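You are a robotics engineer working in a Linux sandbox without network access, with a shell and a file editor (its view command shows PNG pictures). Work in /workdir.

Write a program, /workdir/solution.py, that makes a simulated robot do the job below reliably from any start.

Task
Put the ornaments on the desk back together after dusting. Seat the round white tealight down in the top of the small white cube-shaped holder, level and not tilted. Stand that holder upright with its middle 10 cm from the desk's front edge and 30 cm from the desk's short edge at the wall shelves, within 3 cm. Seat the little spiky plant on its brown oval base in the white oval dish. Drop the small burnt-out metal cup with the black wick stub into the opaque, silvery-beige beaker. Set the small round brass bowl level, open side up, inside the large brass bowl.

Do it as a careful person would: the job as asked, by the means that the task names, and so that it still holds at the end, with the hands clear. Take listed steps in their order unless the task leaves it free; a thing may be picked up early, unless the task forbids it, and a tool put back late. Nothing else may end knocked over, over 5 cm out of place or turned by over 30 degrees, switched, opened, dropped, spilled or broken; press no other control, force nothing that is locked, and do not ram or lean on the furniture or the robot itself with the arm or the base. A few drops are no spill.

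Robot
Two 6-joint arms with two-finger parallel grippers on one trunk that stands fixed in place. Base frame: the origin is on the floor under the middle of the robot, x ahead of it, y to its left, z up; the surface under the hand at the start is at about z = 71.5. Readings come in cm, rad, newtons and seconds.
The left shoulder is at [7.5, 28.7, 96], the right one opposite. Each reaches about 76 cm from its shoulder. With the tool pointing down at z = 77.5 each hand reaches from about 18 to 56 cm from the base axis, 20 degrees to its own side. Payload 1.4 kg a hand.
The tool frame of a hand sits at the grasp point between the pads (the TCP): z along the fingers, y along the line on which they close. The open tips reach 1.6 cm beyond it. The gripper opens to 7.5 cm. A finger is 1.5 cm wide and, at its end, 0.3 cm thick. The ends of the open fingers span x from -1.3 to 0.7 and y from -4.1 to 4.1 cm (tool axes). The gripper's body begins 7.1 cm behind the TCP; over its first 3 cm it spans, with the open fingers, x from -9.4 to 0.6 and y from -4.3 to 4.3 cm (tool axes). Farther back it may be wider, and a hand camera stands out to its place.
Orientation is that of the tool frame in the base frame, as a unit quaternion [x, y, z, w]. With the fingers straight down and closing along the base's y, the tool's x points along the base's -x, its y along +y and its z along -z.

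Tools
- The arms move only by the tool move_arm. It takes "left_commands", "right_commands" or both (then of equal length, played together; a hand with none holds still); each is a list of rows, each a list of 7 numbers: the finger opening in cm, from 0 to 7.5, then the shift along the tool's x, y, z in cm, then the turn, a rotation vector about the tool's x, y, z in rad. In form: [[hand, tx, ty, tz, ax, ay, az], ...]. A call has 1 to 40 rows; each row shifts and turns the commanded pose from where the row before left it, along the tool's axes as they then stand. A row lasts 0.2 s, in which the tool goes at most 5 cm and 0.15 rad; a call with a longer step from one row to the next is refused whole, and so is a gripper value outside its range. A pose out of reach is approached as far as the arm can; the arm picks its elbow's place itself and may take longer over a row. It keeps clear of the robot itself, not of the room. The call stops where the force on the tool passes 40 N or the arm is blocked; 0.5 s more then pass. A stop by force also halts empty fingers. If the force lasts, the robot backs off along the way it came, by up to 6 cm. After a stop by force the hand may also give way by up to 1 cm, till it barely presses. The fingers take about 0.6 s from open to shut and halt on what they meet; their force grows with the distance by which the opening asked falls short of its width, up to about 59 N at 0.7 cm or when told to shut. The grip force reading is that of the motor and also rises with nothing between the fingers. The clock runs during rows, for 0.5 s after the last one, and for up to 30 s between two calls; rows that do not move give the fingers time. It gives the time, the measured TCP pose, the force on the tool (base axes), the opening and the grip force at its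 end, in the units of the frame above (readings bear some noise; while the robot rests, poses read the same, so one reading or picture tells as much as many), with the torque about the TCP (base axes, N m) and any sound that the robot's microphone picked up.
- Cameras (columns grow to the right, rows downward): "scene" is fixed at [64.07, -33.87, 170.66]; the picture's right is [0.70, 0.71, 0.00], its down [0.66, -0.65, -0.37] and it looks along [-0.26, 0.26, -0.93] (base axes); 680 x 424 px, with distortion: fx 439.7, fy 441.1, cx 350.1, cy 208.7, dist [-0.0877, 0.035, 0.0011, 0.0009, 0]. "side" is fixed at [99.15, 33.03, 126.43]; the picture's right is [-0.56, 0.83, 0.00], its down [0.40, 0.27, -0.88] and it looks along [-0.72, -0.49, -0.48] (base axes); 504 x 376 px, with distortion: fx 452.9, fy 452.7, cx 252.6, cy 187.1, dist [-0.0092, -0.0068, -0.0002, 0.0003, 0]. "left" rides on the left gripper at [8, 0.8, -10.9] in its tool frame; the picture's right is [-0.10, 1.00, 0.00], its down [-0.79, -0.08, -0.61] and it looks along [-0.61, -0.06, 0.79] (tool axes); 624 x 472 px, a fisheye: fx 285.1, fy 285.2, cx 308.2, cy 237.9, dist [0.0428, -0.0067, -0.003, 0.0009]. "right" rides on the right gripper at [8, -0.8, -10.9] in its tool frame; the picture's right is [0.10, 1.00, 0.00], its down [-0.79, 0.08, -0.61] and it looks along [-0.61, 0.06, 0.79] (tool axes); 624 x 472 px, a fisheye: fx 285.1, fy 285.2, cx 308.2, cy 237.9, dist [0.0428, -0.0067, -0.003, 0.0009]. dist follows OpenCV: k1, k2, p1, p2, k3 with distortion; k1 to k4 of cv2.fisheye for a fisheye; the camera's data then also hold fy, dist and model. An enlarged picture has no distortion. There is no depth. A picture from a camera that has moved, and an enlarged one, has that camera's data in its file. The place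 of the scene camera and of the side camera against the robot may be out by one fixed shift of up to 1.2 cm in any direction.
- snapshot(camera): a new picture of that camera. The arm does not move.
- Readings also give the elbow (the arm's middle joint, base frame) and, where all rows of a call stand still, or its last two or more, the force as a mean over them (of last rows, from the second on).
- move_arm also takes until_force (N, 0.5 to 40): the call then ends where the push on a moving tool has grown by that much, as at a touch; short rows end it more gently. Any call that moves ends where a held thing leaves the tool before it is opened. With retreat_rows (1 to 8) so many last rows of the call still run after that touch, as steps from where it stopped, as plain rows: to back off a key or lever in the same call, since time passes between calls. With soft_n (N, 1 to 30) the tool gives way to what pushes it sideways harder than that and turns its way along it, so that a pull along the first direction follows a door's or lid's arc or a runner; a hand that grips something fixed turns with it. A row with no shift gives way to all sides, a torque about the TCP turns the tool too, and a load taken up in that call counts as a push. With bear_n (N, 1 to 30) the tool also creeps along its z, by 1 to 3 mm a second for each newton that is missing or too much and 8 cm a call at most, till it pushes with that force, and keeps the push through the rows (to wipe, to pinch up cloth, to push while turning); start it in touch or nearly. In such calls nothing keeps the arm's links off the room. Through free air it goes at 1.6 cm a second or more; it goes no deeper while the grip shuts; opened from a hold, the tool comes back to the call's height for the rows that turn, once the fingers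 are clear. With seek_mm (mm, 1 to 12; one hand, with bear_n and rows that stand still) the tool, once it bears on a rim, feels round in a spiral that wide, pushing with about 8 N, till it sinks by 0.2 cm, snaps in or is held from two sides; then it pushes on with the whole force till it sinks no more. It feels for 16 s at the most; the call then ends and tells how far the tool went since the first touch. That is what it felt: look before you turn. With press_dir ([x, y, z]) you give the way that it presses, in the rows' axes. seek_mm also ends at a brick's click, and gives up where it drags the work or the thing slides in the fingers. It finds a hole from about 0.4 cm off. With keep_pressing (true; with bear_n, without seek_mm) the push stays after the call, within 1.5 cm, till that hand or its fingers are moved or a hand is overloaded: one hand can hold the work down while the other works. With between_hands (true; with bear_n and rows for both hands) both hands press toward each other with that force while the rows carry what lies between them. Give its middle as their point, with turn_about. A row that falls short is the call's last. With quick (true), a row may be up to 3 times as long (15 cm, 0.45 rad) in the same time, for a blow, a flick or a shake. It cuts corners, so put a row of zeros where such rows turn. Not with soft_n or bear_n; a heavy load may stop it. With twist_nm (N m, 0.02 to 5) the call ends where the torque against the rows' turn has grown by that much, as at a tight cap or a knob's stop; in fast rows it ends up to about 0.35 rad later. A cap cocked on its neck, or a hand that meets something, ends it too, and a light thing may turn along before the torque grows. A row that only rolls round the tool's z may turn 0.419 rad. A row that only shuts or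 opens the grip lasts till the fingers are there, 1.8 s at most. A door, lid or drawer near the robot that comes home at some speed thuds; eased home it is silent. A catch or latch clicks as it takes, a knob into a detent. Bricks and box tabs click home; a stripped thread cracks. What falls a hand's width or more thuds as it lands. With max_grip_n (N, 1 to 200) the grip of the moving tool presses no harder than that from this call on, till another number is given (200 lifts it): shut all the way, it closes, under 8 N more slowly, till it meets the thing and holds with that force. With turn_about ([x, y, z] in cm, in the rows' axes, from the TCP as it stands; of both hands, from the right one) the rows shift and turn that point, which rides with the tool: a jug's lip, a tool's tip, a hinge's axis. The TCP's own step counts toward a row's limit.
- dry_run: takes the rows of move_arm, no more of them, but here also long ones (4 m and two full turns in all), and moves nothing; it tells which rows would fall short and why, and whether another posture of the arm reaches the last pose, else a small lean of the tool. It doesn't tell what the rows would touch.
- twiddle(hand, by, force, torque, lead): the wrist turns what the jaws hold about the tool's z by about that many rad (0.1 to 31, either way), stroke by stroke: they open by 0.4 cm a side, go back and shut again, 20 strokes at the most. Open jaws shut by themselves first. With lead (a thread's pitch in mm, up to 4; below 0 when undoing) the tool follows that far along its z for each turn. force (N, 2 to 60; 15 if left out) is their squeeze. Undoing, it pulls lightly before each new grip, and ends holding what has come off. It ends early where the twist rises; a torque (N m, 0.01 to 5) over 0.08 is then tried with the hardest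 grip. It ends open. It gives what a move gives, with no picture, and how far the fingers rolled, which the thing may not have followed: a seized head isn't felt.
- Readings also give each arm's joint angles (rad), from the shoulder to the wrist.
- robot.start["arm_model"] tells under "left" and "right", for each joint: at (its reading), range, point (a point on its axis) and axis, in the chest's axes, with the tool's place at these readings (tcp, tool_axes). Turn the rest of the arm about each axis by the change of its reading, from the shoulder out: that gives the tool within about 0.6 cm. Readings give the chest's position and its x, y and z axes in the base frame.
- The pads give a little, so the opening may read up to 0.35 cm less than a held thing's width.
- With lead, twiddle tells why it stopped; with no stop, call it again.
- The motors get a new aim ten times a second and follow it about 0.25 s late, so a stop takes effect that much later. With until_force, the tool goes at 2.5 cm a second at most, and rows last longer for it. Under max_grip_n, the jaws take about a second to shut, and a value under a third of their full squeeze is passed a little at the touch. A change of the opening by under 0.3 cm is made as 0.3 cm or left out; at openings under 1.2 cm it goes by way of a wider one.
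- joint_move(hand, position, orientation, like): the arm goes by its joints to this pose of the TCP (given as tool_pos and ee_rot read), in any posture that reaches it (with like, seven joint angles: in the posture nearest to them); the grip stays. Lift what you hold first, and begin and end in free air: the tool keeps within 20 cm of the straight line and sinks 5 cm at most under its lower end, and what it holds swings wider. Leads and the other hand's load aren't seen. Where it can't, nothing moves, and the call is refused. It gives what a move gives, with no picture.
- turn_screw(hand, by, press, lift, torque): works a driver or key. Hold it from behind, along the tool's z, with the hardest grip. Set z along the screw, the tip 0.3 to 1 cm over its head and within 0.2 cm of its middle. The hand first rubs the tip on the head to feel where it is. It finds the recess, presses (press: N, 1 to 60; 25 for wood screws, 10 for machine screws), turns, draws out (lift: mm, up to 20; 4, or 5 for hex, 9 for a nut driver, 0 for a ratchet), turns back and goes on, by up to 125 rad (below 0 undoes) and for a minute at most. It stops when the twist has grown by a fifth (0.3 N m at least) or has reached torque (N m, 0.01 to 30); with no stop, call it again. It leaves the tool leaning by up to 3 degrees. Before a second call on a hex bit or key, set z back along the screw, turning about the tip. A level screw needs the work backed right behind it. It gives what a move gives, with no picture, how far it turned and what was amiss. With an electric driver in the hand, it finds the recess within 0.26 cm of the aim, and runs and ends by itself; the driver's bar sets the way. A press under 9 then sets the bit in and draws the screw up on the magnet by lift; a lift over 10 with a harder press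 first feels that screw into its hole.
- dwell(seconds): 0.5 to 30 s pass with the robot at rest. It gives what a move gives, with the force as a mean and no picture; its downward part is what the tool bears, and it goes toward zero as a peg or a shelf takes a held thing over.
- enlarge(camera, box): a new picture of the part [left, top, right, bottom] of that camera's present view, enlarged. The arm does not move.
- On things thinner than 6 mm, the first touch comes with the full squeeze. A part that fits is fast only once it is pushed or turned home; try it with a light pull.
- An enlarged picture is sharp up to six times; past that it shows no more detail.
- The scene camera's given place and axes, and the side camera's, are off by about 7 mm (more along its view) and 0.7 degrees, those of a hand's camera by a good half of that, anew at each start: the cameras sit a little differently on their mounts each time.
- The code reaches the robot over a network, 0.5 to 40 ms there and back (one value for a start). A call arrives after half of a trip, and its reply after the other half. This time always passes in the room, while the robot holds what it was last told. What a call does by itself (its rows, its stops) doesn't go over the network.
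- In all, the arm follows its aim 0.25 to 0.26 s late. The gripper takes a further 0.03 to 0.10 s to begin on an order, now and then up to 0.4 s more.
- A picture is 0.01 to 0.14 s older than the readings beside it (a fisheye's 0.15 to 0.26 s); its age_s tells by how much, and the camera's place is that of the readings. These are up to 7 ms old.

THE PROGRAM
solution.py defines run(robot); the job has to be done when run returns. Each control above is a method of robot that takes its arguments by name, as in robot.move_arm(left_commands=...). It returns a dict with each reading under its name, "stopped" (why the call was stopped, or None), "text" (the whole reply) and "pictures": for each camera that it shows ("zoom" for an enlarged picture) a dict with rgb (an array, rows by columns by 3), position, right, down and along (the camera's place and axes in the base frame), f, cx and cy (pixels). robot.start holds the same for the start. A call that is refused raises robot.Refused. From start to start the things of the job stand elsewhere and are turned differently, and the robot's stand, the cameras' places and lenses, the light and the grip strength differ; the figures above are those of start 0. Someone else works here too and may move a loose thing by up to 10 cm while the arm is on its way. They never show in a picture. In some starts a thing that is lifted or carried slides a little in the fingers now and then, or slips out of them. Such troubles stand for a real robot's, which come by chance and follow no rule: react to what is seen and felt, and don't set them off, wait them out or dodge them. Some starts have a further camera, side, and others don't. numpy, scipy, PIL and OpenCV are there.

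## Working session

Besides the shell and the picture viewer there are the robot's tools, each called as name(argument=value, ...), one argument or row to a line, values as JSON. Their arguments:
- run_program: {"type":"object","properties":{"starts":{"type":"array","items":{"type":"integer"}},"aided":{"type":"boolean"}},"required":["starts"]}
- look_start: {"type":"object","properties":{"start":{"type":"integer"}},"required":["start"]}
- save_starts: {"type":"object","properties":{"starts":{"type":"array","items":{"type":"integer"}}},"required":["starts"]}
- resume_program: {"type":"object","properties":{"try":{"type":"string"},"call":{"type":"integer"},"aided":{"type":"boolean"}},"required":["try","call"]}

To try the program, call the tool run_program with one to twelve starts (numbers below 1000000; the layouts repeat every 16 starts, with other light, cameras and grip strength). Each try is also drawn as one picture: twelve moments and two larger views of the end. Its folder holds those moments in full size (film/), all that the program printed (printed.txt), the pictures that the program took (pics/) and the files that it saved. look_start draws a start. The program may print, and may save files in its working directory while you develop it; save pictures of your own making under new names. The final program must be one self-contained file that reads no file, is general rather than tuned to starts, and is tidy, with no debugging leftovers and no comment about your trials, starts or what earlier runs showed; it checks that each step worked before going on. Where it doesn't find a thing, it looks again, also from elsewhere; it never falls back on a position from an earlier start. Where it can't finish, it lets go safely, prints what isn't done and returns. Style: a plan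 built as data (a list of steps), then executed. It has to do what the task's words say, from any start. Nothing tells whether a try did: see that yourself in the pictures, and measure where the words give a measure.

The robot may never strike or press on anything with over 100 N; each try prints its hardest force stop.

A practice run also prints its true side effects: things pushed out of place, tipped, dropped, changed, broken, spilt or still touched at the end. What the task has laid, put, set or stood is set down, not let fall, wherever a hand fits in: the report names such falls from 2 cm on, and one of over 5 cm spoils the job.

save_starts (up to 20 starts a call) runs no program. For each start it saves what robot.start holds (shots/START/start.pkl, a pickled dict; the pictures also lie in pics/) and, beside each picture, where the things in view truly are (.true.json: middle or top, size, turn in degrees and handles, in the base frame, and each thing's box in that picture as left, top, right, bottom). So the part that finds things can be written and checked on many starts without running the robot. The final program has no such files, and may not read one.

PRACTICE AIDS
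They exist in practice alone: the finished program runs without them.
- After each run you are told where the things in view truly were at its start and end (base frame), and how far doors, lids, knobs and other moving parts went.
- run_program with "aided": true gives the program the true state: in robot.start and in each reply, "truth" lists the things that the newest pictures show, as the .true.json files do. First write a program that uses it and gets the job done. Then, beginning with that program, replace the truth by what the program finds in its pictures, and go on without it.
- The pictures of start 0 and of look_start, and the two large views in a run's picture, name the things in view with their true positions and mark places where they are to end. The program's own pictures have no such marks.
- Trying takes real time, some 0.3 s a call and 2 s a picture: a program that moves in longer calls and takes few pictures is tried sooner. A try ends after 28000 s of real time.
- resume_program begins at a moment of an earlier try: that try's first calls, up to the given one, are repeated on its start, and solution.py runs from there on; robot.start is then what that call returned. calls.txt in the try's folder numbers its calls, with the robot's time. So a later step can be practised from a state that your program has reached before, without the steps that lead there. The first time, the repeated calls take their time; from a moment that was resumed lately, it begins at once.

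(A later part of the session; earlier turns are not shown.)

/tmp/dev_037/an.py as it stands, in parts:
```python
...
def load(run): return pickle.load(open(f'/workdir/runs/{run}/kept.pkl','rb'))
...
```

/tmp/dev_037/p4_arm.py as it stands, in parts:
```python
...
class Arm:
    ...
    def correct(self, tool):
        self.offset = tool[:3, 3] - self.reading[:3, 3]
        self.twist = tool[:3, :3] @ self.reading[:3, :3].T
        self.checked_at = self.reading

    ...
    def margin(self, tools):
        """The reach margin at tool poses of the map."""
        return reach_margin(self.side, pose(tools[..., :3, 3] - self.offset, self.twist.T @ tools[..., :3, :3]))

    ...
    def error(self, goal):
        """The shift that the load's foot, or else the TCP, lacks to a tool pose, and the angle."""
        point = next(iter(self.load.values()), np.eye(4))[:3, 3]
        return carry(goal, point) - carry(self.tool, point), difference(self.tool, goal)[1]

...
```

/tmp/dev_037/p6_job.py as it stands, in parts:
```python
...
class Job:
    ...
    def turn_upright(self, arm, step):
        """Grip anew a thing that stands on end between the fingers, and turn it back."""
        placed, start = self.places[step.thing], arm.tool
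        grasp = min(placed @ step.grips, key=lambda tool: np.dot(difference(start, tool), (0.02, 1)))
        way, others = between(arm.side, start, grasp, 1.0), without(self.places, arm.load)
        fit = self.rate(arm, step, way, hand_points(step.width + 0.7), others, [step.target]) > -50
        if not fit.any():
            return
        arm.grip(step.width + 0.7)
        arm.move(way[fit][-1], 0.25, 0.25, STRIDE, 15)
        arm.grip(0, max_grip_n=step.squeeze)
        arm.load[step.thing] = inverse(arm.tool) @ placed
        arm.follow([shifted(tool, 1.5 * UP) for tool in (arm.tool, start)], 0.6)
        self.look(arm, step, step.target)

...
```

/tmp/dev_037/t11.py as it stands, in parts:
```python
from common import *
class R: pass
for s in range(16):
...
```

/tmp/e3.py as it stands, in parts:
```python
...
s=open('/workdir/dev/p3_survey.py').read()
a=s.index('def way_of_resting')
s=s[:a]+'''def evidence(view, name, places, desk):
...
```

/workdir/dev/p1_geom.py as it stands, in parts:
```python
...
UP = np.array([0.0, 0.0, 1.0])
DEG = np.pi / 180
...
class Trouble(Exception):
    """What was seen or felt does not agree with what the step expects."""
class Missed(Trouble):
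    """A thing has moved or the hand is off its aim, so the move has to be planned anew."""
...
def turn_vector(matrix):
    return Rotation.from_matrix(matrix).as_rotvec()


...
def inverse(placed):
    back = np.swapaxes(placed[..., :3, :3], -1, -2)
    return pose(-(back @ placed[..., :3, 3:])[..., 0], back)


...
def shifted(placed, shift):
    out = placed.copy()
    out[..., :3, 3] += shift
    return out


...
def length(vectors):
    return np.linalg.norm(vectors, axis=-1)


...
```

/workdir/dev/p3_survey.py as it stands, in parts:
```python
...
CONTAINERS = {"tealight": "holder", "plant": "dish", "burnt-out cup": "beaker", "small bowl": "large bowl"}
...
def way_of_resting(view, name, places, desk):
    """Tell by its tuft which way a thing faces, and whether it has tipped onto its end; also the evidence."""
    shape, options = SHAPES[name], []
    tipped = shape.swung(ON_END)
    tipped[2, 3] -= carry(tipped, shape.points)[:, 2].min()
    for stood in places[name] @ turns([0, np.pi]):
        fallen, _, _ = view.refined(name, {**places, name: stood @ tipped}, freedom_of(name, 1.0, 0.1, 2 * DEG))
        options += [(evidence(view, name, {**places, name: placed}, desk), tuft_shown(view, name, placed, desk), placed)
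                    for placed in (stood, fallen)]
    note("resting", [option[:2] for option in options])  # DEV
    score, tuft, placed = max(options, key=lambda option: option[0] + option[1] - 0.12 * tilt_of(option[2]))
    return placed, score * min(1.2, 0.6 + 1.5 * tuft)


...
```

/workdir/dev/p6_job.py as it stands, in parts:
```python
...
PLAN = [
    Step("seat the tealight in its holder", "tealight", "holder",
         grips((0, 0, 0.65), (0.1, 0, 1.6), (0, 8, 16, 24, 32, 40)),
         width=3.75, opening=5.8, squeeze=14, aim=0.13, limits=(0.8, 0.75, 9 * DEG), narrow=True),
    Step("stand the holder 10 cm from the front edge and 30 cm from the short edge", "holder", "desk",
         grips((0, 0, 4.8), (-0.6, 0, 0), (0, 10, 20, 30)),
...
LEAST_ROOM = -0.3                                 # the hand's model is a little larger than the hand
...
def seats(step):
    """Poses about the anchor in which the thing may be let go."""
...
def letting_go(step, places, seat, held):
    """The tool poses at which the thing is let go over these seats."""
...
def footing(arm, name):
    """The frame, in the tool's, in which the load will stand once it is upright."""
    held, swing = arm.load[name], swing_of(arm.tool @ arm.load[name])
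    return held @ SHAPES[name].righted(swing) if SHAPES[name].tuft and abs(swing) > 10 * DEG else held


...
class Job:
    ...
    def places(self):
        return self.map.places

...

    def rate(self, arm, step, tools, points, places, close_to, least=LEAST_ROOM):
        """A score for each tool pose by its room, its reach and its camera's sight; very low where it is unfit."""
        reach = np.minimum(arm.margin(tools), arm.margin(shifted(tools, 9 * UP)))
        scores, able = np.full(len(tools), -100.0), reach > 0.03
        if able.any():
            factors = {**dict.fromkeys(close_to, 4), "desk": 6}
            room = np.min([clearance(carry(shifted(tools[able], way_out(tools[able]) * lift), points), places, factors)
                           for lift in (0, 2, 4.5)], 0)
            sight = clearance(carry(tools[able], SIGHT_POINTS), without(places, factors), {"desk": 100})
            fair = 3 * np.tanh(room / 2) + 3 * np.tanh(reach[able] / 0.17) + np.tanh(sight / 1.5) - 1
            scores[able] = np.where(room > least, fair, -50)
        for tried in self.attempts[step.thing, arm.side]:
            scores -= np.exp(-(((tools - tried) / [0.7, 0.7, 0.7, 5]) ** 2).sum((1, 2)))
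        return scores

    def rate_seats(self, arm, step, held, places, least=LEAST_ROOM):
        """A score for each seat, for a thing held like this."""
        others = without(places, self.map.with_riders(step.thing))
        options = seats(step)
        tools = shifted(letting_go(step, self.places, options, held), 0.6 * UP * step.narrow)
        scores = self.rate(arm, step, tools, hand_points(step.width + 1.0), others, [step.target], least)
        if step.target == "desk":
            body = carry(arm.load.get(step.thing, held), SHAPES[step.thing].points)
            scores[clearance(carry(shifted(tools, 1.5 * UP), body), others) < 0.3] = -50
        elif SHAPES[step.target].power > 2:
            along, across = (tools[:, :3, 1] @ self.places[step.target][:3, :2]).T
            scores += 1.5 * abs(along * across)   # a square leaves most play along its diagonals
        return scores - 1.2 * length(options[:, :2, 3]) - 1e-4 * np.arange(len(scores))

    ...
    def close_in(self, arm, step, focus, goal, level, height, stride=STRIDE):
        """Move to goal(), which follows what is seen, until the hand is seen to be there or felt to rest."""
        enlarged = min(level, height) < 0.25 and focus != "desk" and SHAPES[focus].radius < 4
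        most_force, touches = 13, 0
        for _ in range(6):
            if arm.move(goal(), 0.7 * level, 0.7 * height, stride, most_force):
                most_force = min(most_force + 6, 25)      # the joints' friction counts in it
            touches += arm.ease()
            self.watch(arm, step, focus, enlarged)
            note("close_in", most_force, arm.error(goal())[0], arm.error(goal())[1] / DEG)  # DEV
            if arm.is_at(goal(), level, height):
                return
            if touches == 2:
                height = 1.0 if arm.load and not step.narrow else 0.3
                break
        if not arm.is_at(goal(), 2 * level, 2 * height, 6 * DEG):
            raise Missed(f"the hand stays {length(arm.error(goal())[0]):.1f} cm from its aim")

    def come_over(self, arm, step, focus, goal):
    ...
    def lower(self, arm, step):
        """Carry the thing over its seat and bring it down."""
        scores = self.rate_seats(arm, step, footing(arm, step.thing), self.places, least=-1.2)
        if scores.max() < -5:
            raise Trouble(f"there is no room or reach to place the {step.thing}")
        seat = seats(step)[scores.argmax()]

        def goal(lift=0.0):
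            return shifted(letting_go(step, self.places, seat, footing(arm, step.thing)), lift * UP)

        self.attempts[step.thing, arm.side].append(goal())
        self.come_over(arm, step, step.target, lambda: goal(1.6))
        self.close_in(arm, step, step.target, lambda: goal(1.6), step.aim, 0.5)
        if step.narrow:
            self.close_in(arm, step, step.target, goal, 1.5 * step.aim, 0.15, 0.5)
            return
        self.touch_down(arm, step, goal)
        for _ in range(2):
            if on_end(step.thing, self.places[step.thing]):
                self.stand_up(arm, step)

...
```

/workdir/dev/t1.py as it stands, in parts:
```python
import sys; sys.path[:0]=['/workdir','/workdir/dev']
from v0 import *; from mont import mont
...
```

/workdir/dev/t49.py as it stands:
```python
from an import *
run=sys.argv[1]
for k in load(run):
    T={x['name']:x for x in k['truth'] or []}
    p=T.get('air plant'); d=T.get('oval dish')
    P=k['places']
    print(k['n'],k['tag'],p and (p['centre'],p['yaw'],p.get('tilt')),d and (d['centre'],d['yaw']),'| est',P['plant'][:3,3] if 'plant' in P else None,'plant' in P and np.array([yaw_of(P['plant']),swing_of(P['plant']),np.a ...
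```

View /workdir/pics/a.png

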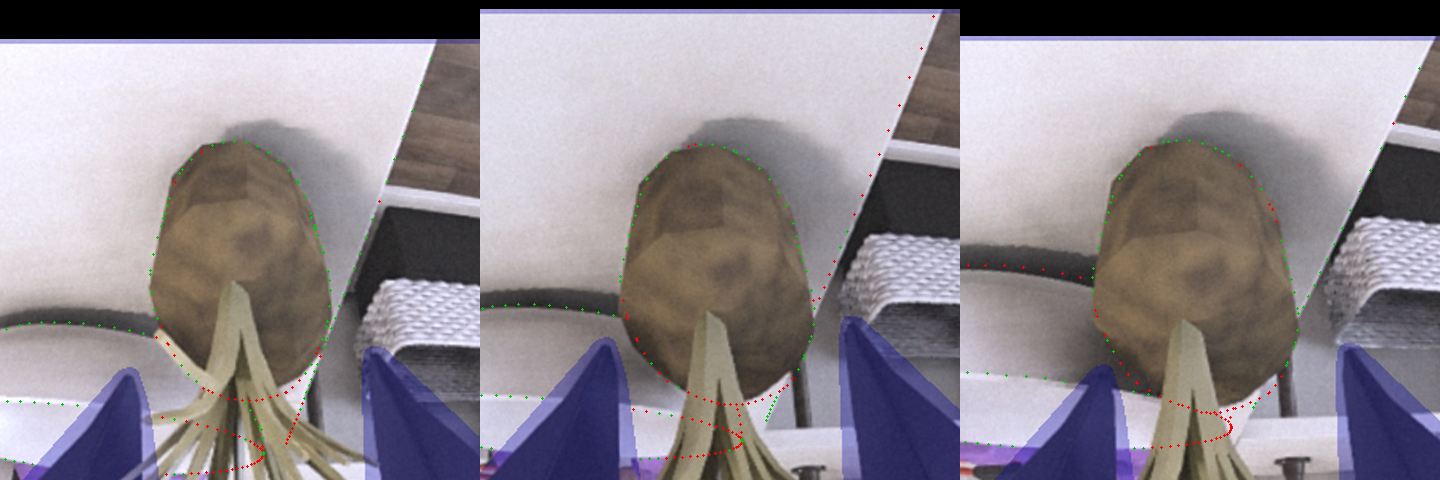

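```bash
cd /workdir && cat > /tmp/e5.py <<'EOF'
import sys; sys.path.insert(0,'/workdir/dev'); from ed import sub
sub('p3_survey.py','min(1.2, 0.6 + 1.5 * tuft)','min(1.2, 0.3 + 2 * tuft)')
sub('p6_job.py','''            raise Missed(f"the hand stays {length(arm.error(goal())[0]):.1f} cm from its aim")
''','''            if touches and not arm.load:
                raise Trouble(f"the hand meets something on its way to the {focus}")
            raise Missed(f"the hand stays {length(arm.error(goal())[0]):.1f} cm from its aim")
''')
EOF
python /tmp/e5.py; cat /tmp/o1.txt; grep -E "grip |TROUBLE|MOVED|find_near|close_in|locate" runs/036_start120/log.txt | grep -B12 -A3 "no room" | cut -c1-170;  grep -E "TROUBLE" -B6 runs/036_start106/log.txt | cut -c1-170
```

```text
Traceback (most recent call last):
  File "/workdir/dev/t11.py", line 4, in <module>
    r=R(); r.start=pickle.load(open(f'shots/{s}/start.pkl','rb')); job=Job(r); job.map.places=true_places(s); out=[]; t=time.time()
                                                                       ~~~^^^
  File "/workdir/dev/p6_job.py", line 120, in __init__
    self.map = Map(robot, self.arms[0].view())
                          ~~~~~~~~~~~~~~~~~^^
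  File "/workdir/dev/p4_arm.py", line 298, in view
    picture = self.photograph()
  File "/workdir/dev/p4_arm.py", line 279, in photograph
    return Picture(self.robot.snapshot(camera=self.side)["pictures"][self.side])
                   ^^^^^^^^^^^^^^^^^^^
AttributeError: 'R' object has no attribute 'snapshot'
#159 248s grip right [-0.66  0.38  2.06] yaw 150 tilt 148.0 7.02
#159 248s grip right [-0.66  0.38  2.06] yaw 150 tilt 148.0 7.02
#162 262s locate [0.38 0.78 0.77 0.78] {desk:0.89 large:0.79 small:0.92 beake:0.76 holde:0.73 burnt:0.72}
#164 265s locate [0.78 0.78 0.78 0.78] {desk:0.85 large:0.78 small:0.89 beake:0.70 holde:0.66 burnt:0.80}
#166 268s locate [0.80 0.80 0.81 0.80] {desk:0.87 large:0.81 small:0.89 beake:0.67 holde:0.77 burnt:0.82}
#168 271s locate [0.81 0.81 0.81 0.81] {desk:0.85 large:0.73 small:0.91 beake:0.74 burnt:0.82}
#170 273s locate [0.81 0.81 0.81 0.81] {desk:0.84 large:0.82 small:0.89 beake:0.71 burnt:0.79}
#170 273s close_in 13 [0.13 0.01 0.06] 0.46
#173 278s locate [0.85 0.85 0.85 0.85] {desk:0.89 small:0.85 beake:0.76 burnt:0.88}
#174 278s close_in 13 [-0.01  0.26  0.07] 0.26
#176 281s locate [0.82 0.82 0.82 0.82] {desk:0.88 small:0.77 beake:0.77 burnt:0.87}
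#179 284s locate [0.81 0.81 0.81 0.81] {desk:0.86 small:0.85 beake:0.72}
#179 284s TROUBLE there is no room or reach to place the burnt-out cup
#182 289s locate [0.72 0.72 0.72 0.73] {desk:0.70 large:0.64 small:0.69 dish:0.80 beake:0.78 holde:0.79}
#184 292s locate [0.75 0.74 0.74 0.74] {desk:0.80 large:0.73 small:0.63 dish:0.61 holde:0.84}
#184 292s close_in 13 [-0.29 -0.05 -0.4 ] 0.40
#11 9s grip left [0.07 0.07 2.25] yaw -135 tilt 180.0 9.42
#11 9s grip left [0.07 0.07 2.25] yaw -135 tilt 180.0 9.42
   m12 l n=1 g=7.5 d=[0. 0. 0.] pos=[18.17, 51.85, 99.14] F=[-1.3, -2.3, -2.1] gap=7.49 gf=0.0   
   m13 l n=21 g=7.5 d=[ 23.36 -38.46  11.79] pos=[34.79, 9.91, 87.38] F=[-1.9, 1.1, 0.2] gap=7.49 gf=0.0   
#14 32s locate [0.07 0.65 0.66 0.59] {desk:0.75 dish:0.80 beake:0.72 plant:0.00 burnt:0.83 teali:0.71}
#14 32s find_near plant 0.00 None
#14 32s TROUBLE the plant is not where it was
```

```bash
cd /workdir && sed -i 's/^class R: pass/class R:\n    def snapshot(s,camera): return s.start/' dev/t11.py dev/t40.py && (timeout 500 python dev/t11.py > /tmp/o1.txt 2>&1 &); python dev/t49.py 036_start106 | head -4 | cut -c1-200; grep -E "survey plant|resting" runs/036_start106/log.txt | head; awk '/^#179/,/^#215/' runs/036_start120/log.txt | grep -E "drift|grip|load" | cut -c1-170 | head -20; cat > dev/t51.py <<'EOF'
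from an import *
class R:
    def snapshot(s,camera): return s.start
run='036_start120'; K=load(run); i=[i for i,k in enumerate(K) if k['n']==179][0]; k=K[i]
r=R(); r.start=pickle.load(open('shots/8/start.pkl','rb')); job=Job(r); job.map.places=dict(k['places']); a=k['arm']; arm=job.arms[a['side']=='right']
job.map.contents={n:inverse(job.places[CONTAINERS[n]])@job.places[n] for n in('tealight','plant')}
arm.reading=a['reading']; arm.correct(a['tool']); arm.load=a['load']; step=PLAN[3]
held=arm.load[step.thing]; print(held, inverse(K[i-3]['arm']['tool'])@K[i-3]['places'][step.thing], job.places['beaker'][:3,3])
for tw in (arm.twist,np.eye(3)):
    arm.twist=tw
    tools=shifted(letting_go(step,job.places,seats(step),held),0.6*UP); print(turn_vector(tw)/DEG, arm.margin(tools).max(), arm.margin(shifted(tools,9*UP)).max(), np.minimum(arm.margin(tools),arm.margin(shifted(tools,9*UP))).max())
    print(job.rate_seats(arm,step,held,job.places,-1.2).max())
EOF
python dev/t51.py; sleep 45; cat /tmp/o1.txt
```

```text
11 survey ([32.9, 29.2, 77.2], -110.0, 0) None | est [31.22 29.89 71.5 ] [-109.71    0.      0.  ] None
24 survey ([35.5, 24.6, 77.2], -102.0, 0) None | est [33.86 25.46 71.5 ] [-101.83   -0.      0.  ] None
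27 look ([35.5, 24.6, 77.2], -102.0, 0) ([50.1, 28.4, 74.3], -107.0) | est [33.86 25.46 71.5 ] [-101.83   -0.      0.  ] (array([33.45,  9.99, 87.77]), array([-0.25, -0.97,  0.02]), array([-0.02, -0.0
29 look ([35.5, 24.6, 77.2], -102.0, 0) ([50.1, 28.4, 74.3], -107.0) | est [33.86 25.46 71.5 ] [-101.83   -0.      0.  ] (array([34.44, 10.46, 85.18]), array([-0.24, -0.97,  0.  ]), array([-0., -0., -
#11 9s survey plant 0.77 [31.26 30.06 71.5 ] yaw -110 tilt 0.0
#11 9s survey plant 0.77 [31.22 29.89 71.5 ] yaw -110 tilt 0.0
#24 41s survey plant 0.76 [33.86 25.46 71.5 ] yaw -102 tilt 0.0
#75 124s survey plant 0.75 [33.86 25.46 71.5 ] yaw -102 tilt 0.0
#114 192s survey plant 0.76 [33.86 25.46 71.5 ] yaw -102 tilt 0.0
#187 326s survey plant 0.40 [ 71.95 -30.64  71.5 ] yaw 123 tilt 0.0
#232 402s survey plant 0.38 [ 71.39 -30.84  71.5 ] yaw 114 tilt 0.0
#274 473s survey plant 0.44 [ 71.77 -30.92  71.5 ] yaw 115 tilt 0.0
#179 284s load burnt-out cup [0.87 0.83 0.21] [0.45 0.03 1.9 ] yaw 146 tilt 148.0
#179 284s drift [-0.77 -0.99  0.21] [ 2.55 -2.14 -3.05] tool [36.46 -9.35 75.25]
#182 289s load burnt-out cup [0.81 0.76 0.74] [0.46 0.03 1.91] yaw 146 tilt 147.8
#182 289s drift [-1.37 -1.08  0.56] [ 2.   -1.   -2.75] tool [40.1  -8.81 77.57]
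#184 292s load burnt-out cup [0.79 0.75 0.71] [0.47 0.02 1.92] yaw 146 tilt 147.5
#184 292s drift [-1.37 -1.11  0.62] [ 2.09 -0.92 -2.67] tool [40.68 -9.25 75.37]
#186 296s load burnt-out cup [0.81 0.76 0.75] [0.47 0.01 1.9 ] yaw 146 tilt 146.9
#186 296s drift [-1.39 -1.19  0.64] [ 2.22 -1.01 -2.76] tool [40.76 -9.23 73.36]
#198 306s grip left [0.25 0.92 1.94] yaw 75 tilt 140.0 6.45
#198 306s grip left [0.25 0.92 1.94] yaw 75 tilt 140.0 6.45
#201 322s drift [-1.19 -1.21 -0.05] [ 0.92 -0.34  0.42] tool [40.27 -7.77 86.73]
#203 325s drift [-1.15 -1.2  -0.1 ] [ 0.77 -0.31  0.44] tool [40.87 -8.73 84.13]
#205 328s drift [-1.1  -1.16 -0.12] [ 0.74 -0.35  0.25] tool [40.64 -8.52 81.02]
#207 332s drift [-1.08 -1.14 -0.1 ] [ 0.75 -0.09  0.07] tool [40.78 -8.61 78.16]
#209 334s drift [-1.16 -1.2  -0.09] [ 0.78 -0.13  0.01] tool [40.58 -8.44 77.4 ]
#213 338s drift [-1.14 -1.12 -0.18] [ 0.75 -0.12 -0.06] tool [40.59 -8.31 73.35]
[[-0.74  0.42 -0.53  0.45]
 [ 0.5   0.87 -0.    0.03]
 [ 0.46 -0.26 -0.85  1.9 ]
 [ 0.    0.    0.    1.  ]] [[-0.74  0.42 -0.53  2.44]
 [ 0.49  0.87 -0.01  0.1 ]
 [ 0.46 -0.27 -0.85  5.55]
 [ 0.    0.    0.    1.  ]] [54.26 -1.76 71.5 ]
[ 2.55 -2.14 -3.05] 0.19245268772266588 0.010521649452957622 0.010521649452957622
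-100.0
[0. 0. 0.] 0.2806093971330796 0.0994504402581479 0.0994504402581479
4.529188349234918
0 r32 3.9/6.4 v8   | l0 5.9/5.9 v12   | l8 5.4/5.5 v11   | r0 5.9/5.2 v9    | r8 5.9/4.6 v5    0.9
1 l40 3.2/6.4 v3   | l0 5.7/5.9 v12   | l8 5.3/5.0 v10   | r32 5.3/5.9 v7   | r8 6.0/4.6 v19   0.7
2 r16 4.6/6.4 v4   | l20 5.8/5.9 v13  | l8 5.7/5.2 v12   | r32 5.3/5.6 v15  | r8 5.9/4.6 v5    0.9
3 r0 5.7/6.4 v8    | l10 5.4/5.9 v12  | l8 4.8/5.6 v12   | r24 5.1/5.4 v9   | r8 5.9/4.6 v5    1.0
4 l24 5.2/6.4 v12  | l20 5.2/5.9 v12  | l30 5.1/5.7 v12  | r32 5.3/5.8 v4   | r8 6.0/4.6 v5    0.8
5 l8 3.7/6.3 v8    | l0 4.6/6.0 v7    | l8 4.8/5.5 v12   | r0 5.9/4.9 v11   | r8 5.9/4.6 v7    1.0
6 l0 5.6/6.3 v10   | l0 5.4/5.9 v2    | l8 5.6/5.6 v9    | r0 4.5/5.6 v12   | r8 5.9/4.6 v7    1.1
7 l32 2.9/6.4 v9   | l0 5.8/5.9 v12   | l8 5.7/5.6 v11   | r24 5.5/5.8 v9   | r8 5.9/4.6 v5    0.8
8 l24 4.9/6.4 v10  | l0 5.5/5.9 v12   | l30 5.7/5.5 v11  | l40 5.0/5.7 v14  | r8 6.0/4.6 v18   0.8
9 l0 5.5/6.1 v3    | r0 5.9/5.4 v12   | l8 4.8/5.5 v11   | r24 5.4/5.4 v8   | r8 5.9/4.6 v5    1.0
10 l0 5.9/5.3 v2    | l20 5.6/6.0 v12  | l8 5.7/5.5 v12   | r24 5.5/5.6 v9   | r8 5.9/4.6 v5    0.9
11 l0 5.0/6.2 v2    | l30 5.8/6.0 v12  | l8 5.4/4.8 v11   | r24 5.5/5.5 v9   | r8 6.0/4.6 v19   1.0
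12 r0 4.4/6.3 v8    | r20 5.7/5.8 v12  | l30 5.8/5.7 v11  | r32 4.9/5.8 v15  | r8 5.9/4.6 v5    1.0
13 r0 5.6/5.7 v12   | l0 5.9/5.9 v12   | l8 4.9/4.8 v10   | l40 5.0/5.8 v16  | r8 6.0/4.6 v19   0.9
14 r0 5.5/6.3 v2    | r0 4.7/5.4 v7    | l8 5.3/5.6 v12   | r0 5.8/5.7 v12   | r8 5.9/4.6 v8    1.0
15 l16 5.6/6.4 v8   | l20 5.7/6.0 v12  | l38 5.8/5.1 v8   | r32 4.9/5.6 v15  | r8 6.0/4.6 v18   0.9
```

```bash
cd /workdir && cat > /tmp/e6.py <<'EOF'
import sys; sys.path.insert(0,'/workdir/dev'); from ed import sub
sub('p6_job.py','''    def rate(self, arm, step, tools, points, places, close_to, least=LEAST_ROOM):
        """A score for each tool pose by its room, its reach and its camera's sight; very low where it is unfit."""
        reach = np.minimum(arm.margin(tools), arm.margin(shifted(tools, 9 * UP)))
''','''    def rate(self, arm, step, tools, points, places, close_to):
        """A score for each tool pose by its room, its reach and its camera's sight; very low where it is unfit."""
        headroom, least = (4.5, 4 * LEAST_ROOM) if arm.load else (9, LEAST_ROOM)      # a load has to go somewhere
        reach = np.minimum(arm.margin(tools), arm.margin(shifted(tools, headroom * UP)))
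''')
sub('p6_job.py','def rate_seats(self, arm, step, held, places, least=LEAST_ROOM):','def rate_seats(self, arm, step, held, places):')
sub('p6_job.py','others, [step.target], least)','others, [step.target])')
sub('p6_job.py','footing(arm, step.thing), self.places, least=-1.2)','footing(arm, step.thing), self.places)')
EOF
python /tmp/e6.py; python build.py; (timeout 280 python dev/t40.py 5 150 > /tmp/o2.txt 2>&1 &); timeout 280 python dev/t40.py 6 150 | tail -12; tail -12 /tmp/o2.txt
```

```text
1890 lines
7 tealight moved tealight [55.6  -0.24] 2.1 room: tealight False
Counter({'direct': 148, 'FAIL': 1}) 53.70414066314697
```

run_program(
  starts=[113,121,122,123,124,125,126,127,128,129,130,131],
  aided=true,
)

```text
start 113: the program ran to its end; ended at 430 s after 272 calls; force stops 0; side effects: none; picture: runs/044_start113/film.png
truly, at the start (base frame, cm): tealight middle [59.3, -3.3, 72.3], turned -123.0 degrees; tealight holder top [37.7, -1.6, 75.3], turned 68.0 degrees; tealight holder middle [37.7, -1.6, 74.5], turned 68.0 degrees; desk top [76.5, -40.0, 71.5], turned -90.0 degrees; air plant middle [39.0, 22.5, 77.2], turned -160.0 degrees; white dish top [54.8, 21.9, 72.1], turned 71.0 degrees; spent tealight middle [42.6, -11.4, 72.3], turned 75.0 degrees; candle glass middle [55.7, -12.1, 76.2], turned 172.0 degrees; small metal bowl middle [39.7, -27.5, 74.2], turned -180.0 degrees; metal bowl top [63.0, -29.0, 71.9], turned -90.0 degrees; oval dish middle [54.8, 21.9, 74.3], turned 71.0 degrees
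truly, at the end (base frame, cm): tealight middle [44.3, 4.9, 76.1], turned 177.0 degrees; tealight holder top [44.2, 5.0, 75.3], turned 46.0 degrees; tealight holder middle [44.2, 5.0, 74.5], turned 46.0 degrees; desk top [76.5, -40.0, 71.5], turned -90.0 degrees; air plant middle [54.9, 21.8, 77.8], turned 71.0 degrees; white dish top [54.8, 21.9, 72.1], turned 71.0 degrees; spent tealight middle [55.6, -12.2, 73.1], turned 124.0 degrees; candle glass middle [55.7, -12.1, 76.2], turned 172.0 degrees; small metal bowl middle [63.6, -29.0, 74.6], turned -109.0 degrees; metal bowl top [63.0, -29.0, 71.9], turned -90.0 degrees
All done.

start 121: the program ran to its end; ended at 423 s after 250 calls; force stops 0; side effects: none; picture: runs/044_start121/film.png
truly, at the start (base frame, cm): tealight middle [36.0, 4.9, 72.3], turned 128.0 degrees; tealight holder top [34.5, -6.8, 75.3], turned 98.0 degrees; tealight holder middle [34.5, -6.8, 74.5], turned 98.0 degrees; desk top [71.5, -40.0, 71.5], turned -90.0 degrees; air plant middle [36.0, 14.5, 77.2], turned 36.0 degrees; white dish top [51.3, 21.8, 72.1], turned -90.0 degrees; spent tealight middle [31.0, -15.6, 72.3], turned -149.0 degrees; candle glass middle [52.7, -7.9, 76.2], turned 129.0 degrees; small metal bowl middle [36.2, -30.2, 74.2], turned -161.0 degrees; metal bowl top [58.0, -29.0, 71.9], turned -90.0 degrees; oval dish middle [51.3, 21.8, 74.3], turned -90.0 degrees; large metal bowl middle [58.0, -29.0, 75.2], turned -90.0 degrees; massage ball middle [66.0, -6.0, 75.2], turned -90.0 degrees
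truly, at the end (base frame, cm): tealight middle [39.1, 5.3, 76.1], turned 54.0 degrees; tealight holder top [39.1, 5.1, 75.3], turned -45.0 degrees; tealight holder middle [39.1, 5.1, 74.5], turned -45.0 degrees; desk top [71.5, -40.0, 71.5], turned -90.0 degrees; air plant middle [51.5, 21.5, 77.8], turned -88.0 degrees; spent tealight middle [52.7, -7.8, 73.1], turned -66.0 degrees; candle glass middle [52.7, -7.9, 76.2], turned 129.0 degrees; small metal bowl middle [58.6, -29.2, 74.6], turned -94.0 degrees; metal bowl top [58.0, -29.0, 71.9], turned -90.0 degrees; timer dial middle [40.4, -81.6, 75.9], turned to 0.0 degrees (shut 0.0, open 270.0)
truly, parts that move: timer dial turns from 0 (shut) to 270 (open) degrees: 0 at the start, 0 to 0 on the way, 0 at the end
All done.

start 122: the program ran to its end; ended at 410 s after 243 calls; force stops 0; side effects: none; picture: runs/044_start122/film.png
truly, at the start (base frame, cm): tealight middle [36.7, 9.3, 72.3], turned 54.0 degrees; tealight holder top [31.5, -11.9, 75.3], turned -174.0 degrees; tealight holder middle [31.5, -11.9, 74.5], turned -174.0 degrees; desk top [71.5, -35.0, 71.5], turned -90.0 degrees; air plant middle [32.9, 29.2, 77.2], turned -110.0 degrees; white dish top [50.1, 28.4, 72.1], turned -107.0 degrees; spent tealight middle [39.2, -14.0, 72.3], turned -150.0 degrees; candle glass middle [48.3, -1.7, 76.2], turned 94.0 degrees; small metal bowl middle [36.0, -34.4, 74.2], turned 86.0 degrees; metal bowl top [58.0, -24.0, 71.9], turned -90.0 degrees; large metal bowl middle [58.0, -24.0, 75.2], turned -90.0 degrees; oval dish middle [50.1, 28.4, 74.3], turned -107.0 degrees
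truly, at the end (base frame, cm): tealight middle [39.3, 10.1, 76.1], turned 176.0 degrees; tealight holder top [39.1, 10.0, 75.3], turned 134.0 degrees; tealight holder middle [39.1, 10.0, 74.5], turned 134.0 degrees; desk top [71.5, -35.0, 71.5], turned -90.0 degrees; air plant middle [50.4, 28.1, 77.8], turned -99.0 degrees; white dish top [50.1, 28.4, 72.1], turned -107.0 degrees; spent tealight middle [48.2, -1.7, 73.1], turned -67.0 degrees; candle glass middle [48.3, -1.7, 76.2], turned 94.0 degrees; small metal bowl middle [58.3, -23.7, 74.6], turned 16.0 degrees; metal bowl top [58.0, -24.0, 71.9], turned -90.0 degrees; timer dial middle [40.4, -76.6, 75.9], turned to 0.0 degrees (shut 0.0, open 270.0); stretch timer middle [40.0, -80.0, 73.3], turned -90.0 degrees
truly, parts that move: timer dial turns from 0 (shut) to 270 (open) degrees: 0 at the start, 0 to 0 on the way, 0 at the end; start key slides from 0 (shut) to 2 (open) mm: -0 at the start, -0 to -0 on the way, -0 at the end
All done.

start 123: the program ran to its end; ended at 977 s after 554 calls; force stops 0; side effects: none; picture: runs/044_start123/film.png
truly, at the start (base frame, cm): tealight middle [37.7, 6.6, 72.3], turned 36.0 degrees; tealight holder top [39.4, -0.9, 75.3], turned 63.0 degrees; tealight holder middle [39.4, -0.9, 74.5], turned 63.0 degrees; desk top [76.5, -35.0, 71.5], turned -90.0 degrees; air plant middle [38.1, 30.1, 77.2], turned -115.0 degrees; white dish top [55.0, 20.0, 72.1], turned -90.0 degrees; spent tealight middle [36.1, -9.3, 72.3], turned 79.0 degrees; candle glass middle [50.1, -4.0, 76.2], turned 91.0 degrees; small metal bowl middle [42.5, -24.0, 74.2], turned -90.0 degrees; metal bowl top [63.0, -24.0, 71.9], turned -90.0 degrees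; large metal bowl middle [63.0, -24.0, 75.2], turned -90.0 degrees
truly, at the end (base frame, cm): tealight middle [44.5, 9.9, 77.2], turned 28.0 degrees; tealight holder top [44.3, 9.9, 75.3], turned 121.0 degrees; tealight holder middle [44.3, 9.9, 74.5], turned 121.0 degrees; desk top [76.5, -35.0, 71.5], turned -90.0 degrees; air plant middle [55.3, 20.0, 77.8], turned -90.0 degrees; white dish top [55.0, 20.0, 72.1], turned -90.0 degrees; spent tealight middle [50.1, -4.1, 73.1], turned 56.0 degrees; candle glass middle [50.1, -4.0, 76.2], turned 91.0 degrees; small metal bowl middle [63.6, -23.8, 74.6], turned -63.0 degrees; metal bowl top [63.0, -24.0, 71.9], turned -90.0 degrees; timer dial middle [45.4, -76.6, 75.9], turned to 0.0 degrees (shut 0.0, open 270.0)
truly, parts that move: timer dial turns from 0 (shut) to 270 (open) degrees: 0 at the start, 0 to 0 on the way, 0 at the end; left pedal turns from 0 (shut) to 360 (open) degrees: -0 at the start, -0 to -0 on the way, -0 at the end
Setback: the left arm stopped on its way (stopped in row 25 (left hand): the held thing left the to
Setback: the tealight is not found
Setback: the tealight is not found
Setback: the tealight is not found
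Setback: the tealight is still missing
Setback: the tealight is still missing
Setback: the plant hangs on end and has to be stood up on the desk
Setback: the tealight is still missing
Setback: the tealight is still missing
Setback: the tealight is still missing
Not done: seat the tealight in its holder

start 124: the program ran to its end; ended at 509 s after 298 calls; force stops 0; side effects: none; picture: runs/044_start124/film.png
truly, at the start (base frame, cm): tealight middle [36.4, 7.8, 72.3], turned -77.0 degrees; tealight holder top [39.5, -7.9, 75.3], turned 143.0 degrees; tealight holder middle [39.5, -7.9, 74.5], turned 143.0 degrees; desk top [71.5, -40.0, 71.5], turned -90.0 degrees; air plant middle [34.8, 19.1, 77.2], turned -78.0 degrees; white dish top [51.3, 23.1, 72.1], turned 97.0 degrees; spent tealight middle [30.9, -15.6, 72.3], turned 164.0 degrees; candle glass middle [52.5, -2.9, 76.2], turned 87.0 degrees; small metal bowl middle [37.5, -29.0, 74.2], turned -90.0 degrees; metal bowl top [58.0, -29.0, 71.9], turned -90.0 degrees; large metal bowl middle [58.0, -29.0, 75.2], turned -90.0 degrees; oval dish middle [51.3, 23.1, 74.3], turned 97.0 degrees
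truly, at the end (base frame, cm): tealight middle [38.8, 5.0, 76.1], turned -54.0 degrees; tealight holder top [39.0, 4.9, 75.3], turned -165.0 degrees; tealight holder middle [39.0, 4.9, 74.5], turned -165.0 degrees; desk top [71.5, -40.0, 71.5], turned -90.0 degrees; air plant middle [51.6, 22.3, 77.8], turned -77.0 degrees; spent tealight middle [52.2, -3.0, 73.1], turned -99.0 degrees; candle glass middle [52.5, -2.9, 76.2], turned 87.0 degrees; small metal bowl middle [59.4, -29.2, 74.6], turned -24.0 degrees; metal bowl top [58.0, -29.0, 71.9], turned -90.0 degrees; timer dial middle [40.5, -81.5, 75.9], turned to 0.0 degrees (shut 0.0, open 270.0)
truly, parts that move: timer dial turns from 0 (shut) to 270 (open) degrees: 0 at the start, 0 to 0 on the way, 0 at the end
Setback: the plant hangs on end and has to be stood up on the desk
All done.

start 125: the program ran to its end; ended at 433 s after 264 calls; force stops 0; side effects: none; picture: runs/044_start125/film.png
truly, at the start (base frame, cm): tealight middle [43.8, -4.3, 72.3], turned 103.0 degrees; tealight holder top [37.3, 6.5, 75.3], turned 90.0 degrees; tealight holder middle [37.3, 6.5, 74.5], turned 90.0 degrees; desk top [76.5, -35.0, 71.5], turned -90.0 degrees; air plant middle [42.0, 27.2, 77.2], turned -141.0 degrees; white dish top [55.0, 20.0, 72.1], turned -90.0 degrees; spent tealight middle [36.6, -3.3, 72.3], turned -5.0 degrees; candle glass middle [56.1, 1.0, 76.2], turned -76.0 degrees; small metal bowl middle [42.5, -24.0, 74.2], turned -90.0 degrees; metal bowl top [63.0, -24.0, 71.9], turned -90.0 degrees; oval dish middle [55.0, 20.0, 74.3], turned -90.0 degrees; large metal bowl middle [63.0, -24.0, 75.2], turned -90.0 degrees
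truly, at the end (base frame, cm): tealight middle [44.1, 9.9, 76.1], turned 67.0 degrees; tealight holder top [44.1, 10.0, 75.3], turned 61.0 degrees; tealight holder middle [44.1, 10.0, 74.5], turned 61.0 degrees; desk top [76.5, -35.0, 71.5], turned -90.0 degrees; air plant middle [55.3, 20.2, 77.8], turned -91.0 degrees; spent tealight middle [56.1, 1.1, 73.1], turned 33.0 degrees; candle glass middle [56.1, 1.0, 76.2], turned -76.0 degrees; small metal bowl middle [63.7, -23.8, 74.6], turned -20.0 degrees; metal bowl top [63.0, -24.0, 71.9], turned -90.0 degrees; timer dial middle [45.4, -76.6, 75.9], turned to 0.0 degrees (shut 0.0, open 270.0)
truly, parts that move: timer dial turns from 0 (shut) to 270 (open) degrees: 0 at the start, 0 to 0 on the way, 0 at the end
All done.

start 126: the program ran to its end; ended at 427 s after 232 calls; force stops 0; side effects: none; picture: runs/044_start126/film.png
truly, at the start (base frame, cm): tealight middle [31.0, 6.5, 72.3], turned 2.0 degrees; tealight holder top [29.9, -2.8, 75.3], turned 62.0 degrees; tealight holder middle [29.9, -2.8, 74.5], turned 62.0 degrees; air plant middle [32.3, 32.0, 77.2], turned 135.0 degrees; white dish top [45.0, 20.0, 72.1], turned -90.0 degrees; spent tealight middle [28.4, -11.5, 72.3], turned 2.0 degrees; candle glass middle [39.7, -5.2, 76.2], turned 92.0 degrees; small metal bowl middle [29.6, -33.0, 74.2], turned -89.0 degrees; metal bowl top [53.0, -24.0, 71.9], turned -90.0 degrees; oval dish middle [45.0, 20.0, 74.3], turned -90.0 degrees; large metal bowl middle [53.0, -24.0, 75.2], turned -90.0 degrees; massage ball middle [61.0, 7.0, 75.2], turned -90.0 degrees; massage ball middle [61.0, -1.0, 75.2], turned -90.0 degrees; ball tray middle [61.0, 3.0, 73.0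], turned -90.0 degrees
truly, at the end (base frame, cm): tealight middle [34.5, 10.0, 76.1], turned -32.0 degrees; tealight holder top [34.4, 10.1, 75.3], turned 60.0 degrees; tealight holder middle [34.4, 10.1, 74.5], turned 60.0 degrees; desk top [66.5, -35.0, 71.5], turned -90.0 degrees; air plant middle [45.0, 20.2, 77.8], turned 86.0 degrees; spent tealight middle [39.8, -5.2, 73.1], turned -169.0 degrees; candle glass middle [39.7, -5.2, 76.2], turned 92.0 degrees; small metal bowl middle [53.3, -23.8, 74.6], turned -165.0 degrees; metal bowl top [53.0, -24.0, 71.9], turned -90.0 degrees; timer dial middle [35.4, -76.6, 75.9], turned to 0.0 degrees (shut 0.0, open 270.0); stretch timer middle [35.0, -80.0, 73.3], turned -90.0 degrees; start key middle [33.7, -84.5, 75.1], slid to -0.0 (shut 0.0, open 0.2)
truly, parts that move: timer dial turns from 0 (shut) to 270 (open) degrees: 0 at the start, 0 to 0 on the way, 0 at the end; start key slides from 0 (shut) to 2 (open) mm: -0 at the start, -0 to -0 on the way, -0 at the end
All done.

start 127: the program ran to its end; ended at 400 s after 249 calls; force stops 0; side effects: none; picture: runs/044_start127/film.png
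truly, at the start (base frame, cm): tealight middle [43.0, 12.4, 72.3], turned -98.0 degrees; tealight holder top [41.8, 1.8, 75.3], turned 22.0 degrees; tealight holder middle [41.8, 1.8, 74.5], turned 22.0 degrees; desk top [76.5, -35.0, 71.5], turned -90.0 degrees; air plant middle [38.9, 28.7, 77.2], turned 53.0 degrees; white dish top [55.9, 14.2, 72.1], turned 93.0 degrees; spent tealight middle [45.4, -7.4, 72.3], turned 14.0 degrees; candle glass middle [54.7, -4.7, 76.2], turned 109.0 degrees; small metal bowl middle [41.8, -22.0, 74.2], turned -75.0 degrees; metal bowl top [63.0, -24.0, 71.9], turned -90.0 degrees; oval dish middle [55.9, 14.2, 74.3], turned 93.0 degrees; large metal bowl middle [63.0, -24.0, 75.2], turned -90.0 degrees
truly, at the end (base frame, cm): tealight middle [44.4, 9.5, 76.1], turned -38.0 degrees; tealight holder top [44.6, 9.5, 75.3], turned 105.0 degrees; tealight holder middle [44.6, 9.5, 74.5], turned 105.0 degrees; desk top [76.5, -35.0, 71.5], turned -90.0 degrees; air plant middle [56.9, 13.9, 77.8], turned -73.0 degrees; white dish top [55.9, 14.2, 72.1], turned 93.0 degrees; spent tealight middle [54.6, -4.7, 73.1], turned 29.0 degrees; candle glass middle [54.7, -4.7, 76.2], turned 109.0 degrees; small metal bowl middle [63.7, -23.9, 74.6], turned -18.0 degrees; metal bowl top [63.0, -24.0, 71.9], turned -90.0 degrees; timer dial middle [45.4, -76.6, 75.9], turned to 0.0 degrees (shut 0.0, open 270.0)
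truly, parts that move: timer dial turns from 0 (shut) to 270 (open) degrees: 0 at the start, 0 to 0 on the way, 0 at the end
All done.

start 128: the program ran to its end; ended at 434 s after 269 calls; force stops 0; side effects: none; picture: runs/044_start128/film.png
truly, at the start (base frame, cm): tealight middle [51.4, 0.8, 72.3], turned 65.0 degrees; tealight holder top [33.1, -0.3, 75.3], turned -137.0 degrees; tealight holder middle [33.1, -0.3, 74.5], turned -137.0 degrees; desk top [71.5, -40.0, 71.5], turned -90.0 degrees; air plant middle [33.7, 16.9, 77.2], turned -164.0 degrees; white dish top [50.0, 15.0, 72.1], turned -90.0 degrees; spent tealight middle [34.6, -14.8, 72.3], turned 110.0 degrees; candle glass middle [48.0, -10.8, 76.2], turned 127.0 degrees; small metal bowl middle [35.4, -41.9, 74.2], turned -177.0 degrees; metal bowl top [58.0, -29.0, 71.9], turned -90.0 degrees; large metal bowl middle [58.0, -29.0, 75.2], turned -90.0 degrees; oval dish middle [50.0, 15.0, 74.3], turned -90.0 degrees
truly, at the end (base frame, cm): tealight middle [38.7, 5.4, 76.1], turned 147.0 degrees; tealight holder top [38.7, 5.3, 75.3], turned -119.0 degrees; tealight holder middle [38.7, 5.3, 74.5], turned -119.0 degrees; desk top [71.5, -40.0, 71.5], turned -90.0 degrees; air plant middle [49.7, 14.4, 77.8], turned -84.0 degrees; spent tealight middle [48.0, -10.8, 73.1], turned -51.0 degrees; candle glass middle [48.0, -10.8, 76.2], turned 127.0 degrees; small metal bowl middle [58.2, -28.9, 74.6], turned 110.0 degrees; metal bowl top [58.0, -29.0, 71.9], turned -90.0 degrees; timer dial middle [40.4, -81.6, 75.9], turned to 0.0 degrees (shut 0.0, open 270.0)
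truly, parts that move: timer dial turns from 0 (shut) to 270 (open) degrees: 0 at the start, 0 to 0 on the way, 0 at the end; start key slides from 0 (shut) to 2 (open) mm: -0 at the start, -0 to -0 on the way, -0 at the end
Setback: the plant is not where it was
All done.

start 129: the program ran to its end; ended at 457 s after 260 calls; force stops 0; side effects: none; picture: runs/044_start129/film.png
truly, at the start (base frame, cm): tealight middle [59.3, -3.3, 72.3], turned -123.0 degrees; tealight holder top [37.7, -1.6, 75.3], turned 68.0 degrees; tealight holder middle [37.7, -1.6, 74.5], turned 68.0 degrees; desk top [76.5, -40.0, 71.5], turned -90.0 degrees; air plant middle [39.0, 22.5, 77.2], turned -160.0 degrees; white dish top [54.8, 21.9, 72.1], turned 71.0 degrees; spent tealight middle [42.6, -11.4, 72.3], turned 75.0 degrees; candle glass middle [55.7, -12.1, 76.2], turned 172.0 degrees; small metal bowl middle [39.7, -27.5, 74.2], turned -180.0 degrees; metal bowl top [63.0, -29.0, 71.9], turned -90.0 degrees; oval dish middle [54.8, 21.9, 74.3], turned 71.0 degrees; large metal bowl middle [63.0, -29.0, 75.2], turned -90.0 degrees
truly, at the end (base frame, cm): tealight middle [43.9, 4.3, 76.1], turned 169.0 degrees; tealight holder top [44.2, 4.3, 75.3], turned 43.0 degrees; tealight holder middle [44.2, 4.3, 74.5], turned 43.0 degrees; desk top [76.5, -40.0, 71.5], turned -90.0 degrees; air plant middle [55.0, 21.9, 77.8], turned 60.0 degrees; white dish top [54.8, 21.9, 72.1], turned 71.0 degrees; spent tealight middle [55.6, -12.2, 73.1], turned 134.0 degrees; candle glass middle [55.7, -12.1, 76.2], turned 172.0 degrees; small metal bowl middle [63.7, -29.3, 74.6], turned -110.0 degrees; metal bowl top [63.0, -29.0, 71.9], turned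 -90.0 degrees
All done.

start 130: the program ran to its end; ended at 407 s after 219 calls; force stops 0; side effects: none; picture: runs/044_start130/film.png
truly, at the start (base frame, cm): tealight middle [42.0, -10.5, 72.3], turned 64.0 degrees; tealight holder top [39.6, -3.7, 75.3], turned 178.0 degrees; tealight holder middle [39.6, -3.7, 74.5], turned 178.0 degrees; desk top [71.5, -35.0, 71.5], turned -90.0 degrees; air plant middle [33.4, 30.6, 77.2], turned 90.0 degrees; white dish top [51.3, 12.9, 72.1], turned 92.0 degrees; spent tealight middle [35.6, -12.5, 72.3], turned -100.0 degrees; candle glass middle [54.1, -3.8, 76.2], turned 7.0 degrees; small metal bowl middle [36.5, -33.0, 74.2], turned 6.0 degrees; metal bowl top [58.0, -24.0, 71.9], turned -90.0 degrees; oval dish middle [51.3, 12.9, 74.3], turned 92.0 degrees; large metal bowl middle [58.0, -24.0, 75.2], turned -90.0 degrees
truly, at the end (base frame, cm): tealight middle [39.2, 10.3, 76.1], turned 82.0 degrees; tealight holder top [39.1, 10.1, 75.3], turned -165.0 degrees; tealight holder middle [39.1, 10.1, 74.5], turned -165.0 degrees; desk top [71.5, -35.0, 71.5], turned -90.0 degrees; air plant middle [51.3, 12.5, 77.8], turned -97.0 degrees; spent tealight middle [54.0, -3.8, 73.1], turned -123.0 degrees; candle glass middle [54.1, -3.8, 76.2], turned 7.0 degrees; small metal bowl middle [58.8, -24.0, 74.6], turned -63.0 degrees; metal bowl top [58.0, -24.0, 71.9], turned -90.0 degrees; timer dial middle [40.4, -76.6, 75.9], turned to 0.0 degrees (shut 0.0, open 270.0); stretch timer middle [40.0, -80.0, 73.3], turned -90.0 degrees
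truly, parts that move: timer dial turns from 0 (shut) to 270 (open) degrees: 0 at the start, 0 to 0 on the way, 0 at the end; start key slides from 0 (shut) to 2 (open) mm: -0 at the start, -0 to -0 on the way, -0 at the end
All done.

start 131: the program ran to its end; ended at 425 s after 244 calls; force stops 0; side effects: none; picture: runs/044_start131/film.png
truly, at the start (base frame, cm): tealight middle [32.1, 4.7, 72.3], turned -150.0 degrees; tealight holder top [37.1, -4.9, 75.3], turned -97.0 degrees; tealight holder middle [37.1, -4.9, 74.5], turned -97.0 degrees; desk top [71.5, -35.0, 71.5], turned -90.0 degrees; air plant middle [36.8, 20.9, 77.2], turned 154.0 degrees; white dish top [50.0, 20.0, 72.1], turned -90.0 degrees; spent tealight middle [31.1, -11.4, 72.3], turned -161.0 degrees; candle glass middle [49.9, -3.0, 76.2], turned -80.0 degrees; small metal bowl middle [35.2, -23.5, 74.2], turned -84.0 degrees; metal bowl top [58.0, -24.0, 71.9], turned -90.0 degrees; large metal bowl middle [58.0, -24.0, 75.2], turned -90.0 degrees; oval dish middle [50.0, 20.0, 74.3], turned -90.0 degrees
truly, at the end (base frame, cm): tealight middle [39.0, 9.9, 76.1], turned -179.0 degrees; tealight holder top [39.0, 10.1, 75.3], turned -119.0 degrees; tealight holder middle [39.0, 10.1, 74.5], turned -119.0 degrees; desk top [71.5, -35.0, 71.5], turned -90.0 degrees; air plant middle [50.1, 19.9, 77.8], turned -83.0 degrees; spent tealight middle [49.9, -2.9, 73.1], turned 168.0 degrees; candle glass middle [49.9, -3.0, 76.2], turned -80.0 degrees; small metal bowl middle [59.0, -23.6, 74.6], turned -143.0 degrees; metal bowl top [58.0, -24.0, 71.9], turned -90.0 degrees; timer dial middle [40.4, -76.6, 75.9], turned to 0.0 degrees (shut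 0.0, open 270.0); stretch timer middle [40.0, -80.0, 73.3], turned -90.0 degrees; start key middle [38.7, -84.5, 75.1], slid to -0.0 (shut 0.0, open 0.2)
truly, parts that move: timer dial turns from 0 (shut) to 270 (open) degrees: 0 at the start, 0 to 0 on the way, 0 at the end; start key slides from 0 (shut) to 2 (open) mm: -0 at the start, -0 to -0 on the way, -0 at the end
All done.
```

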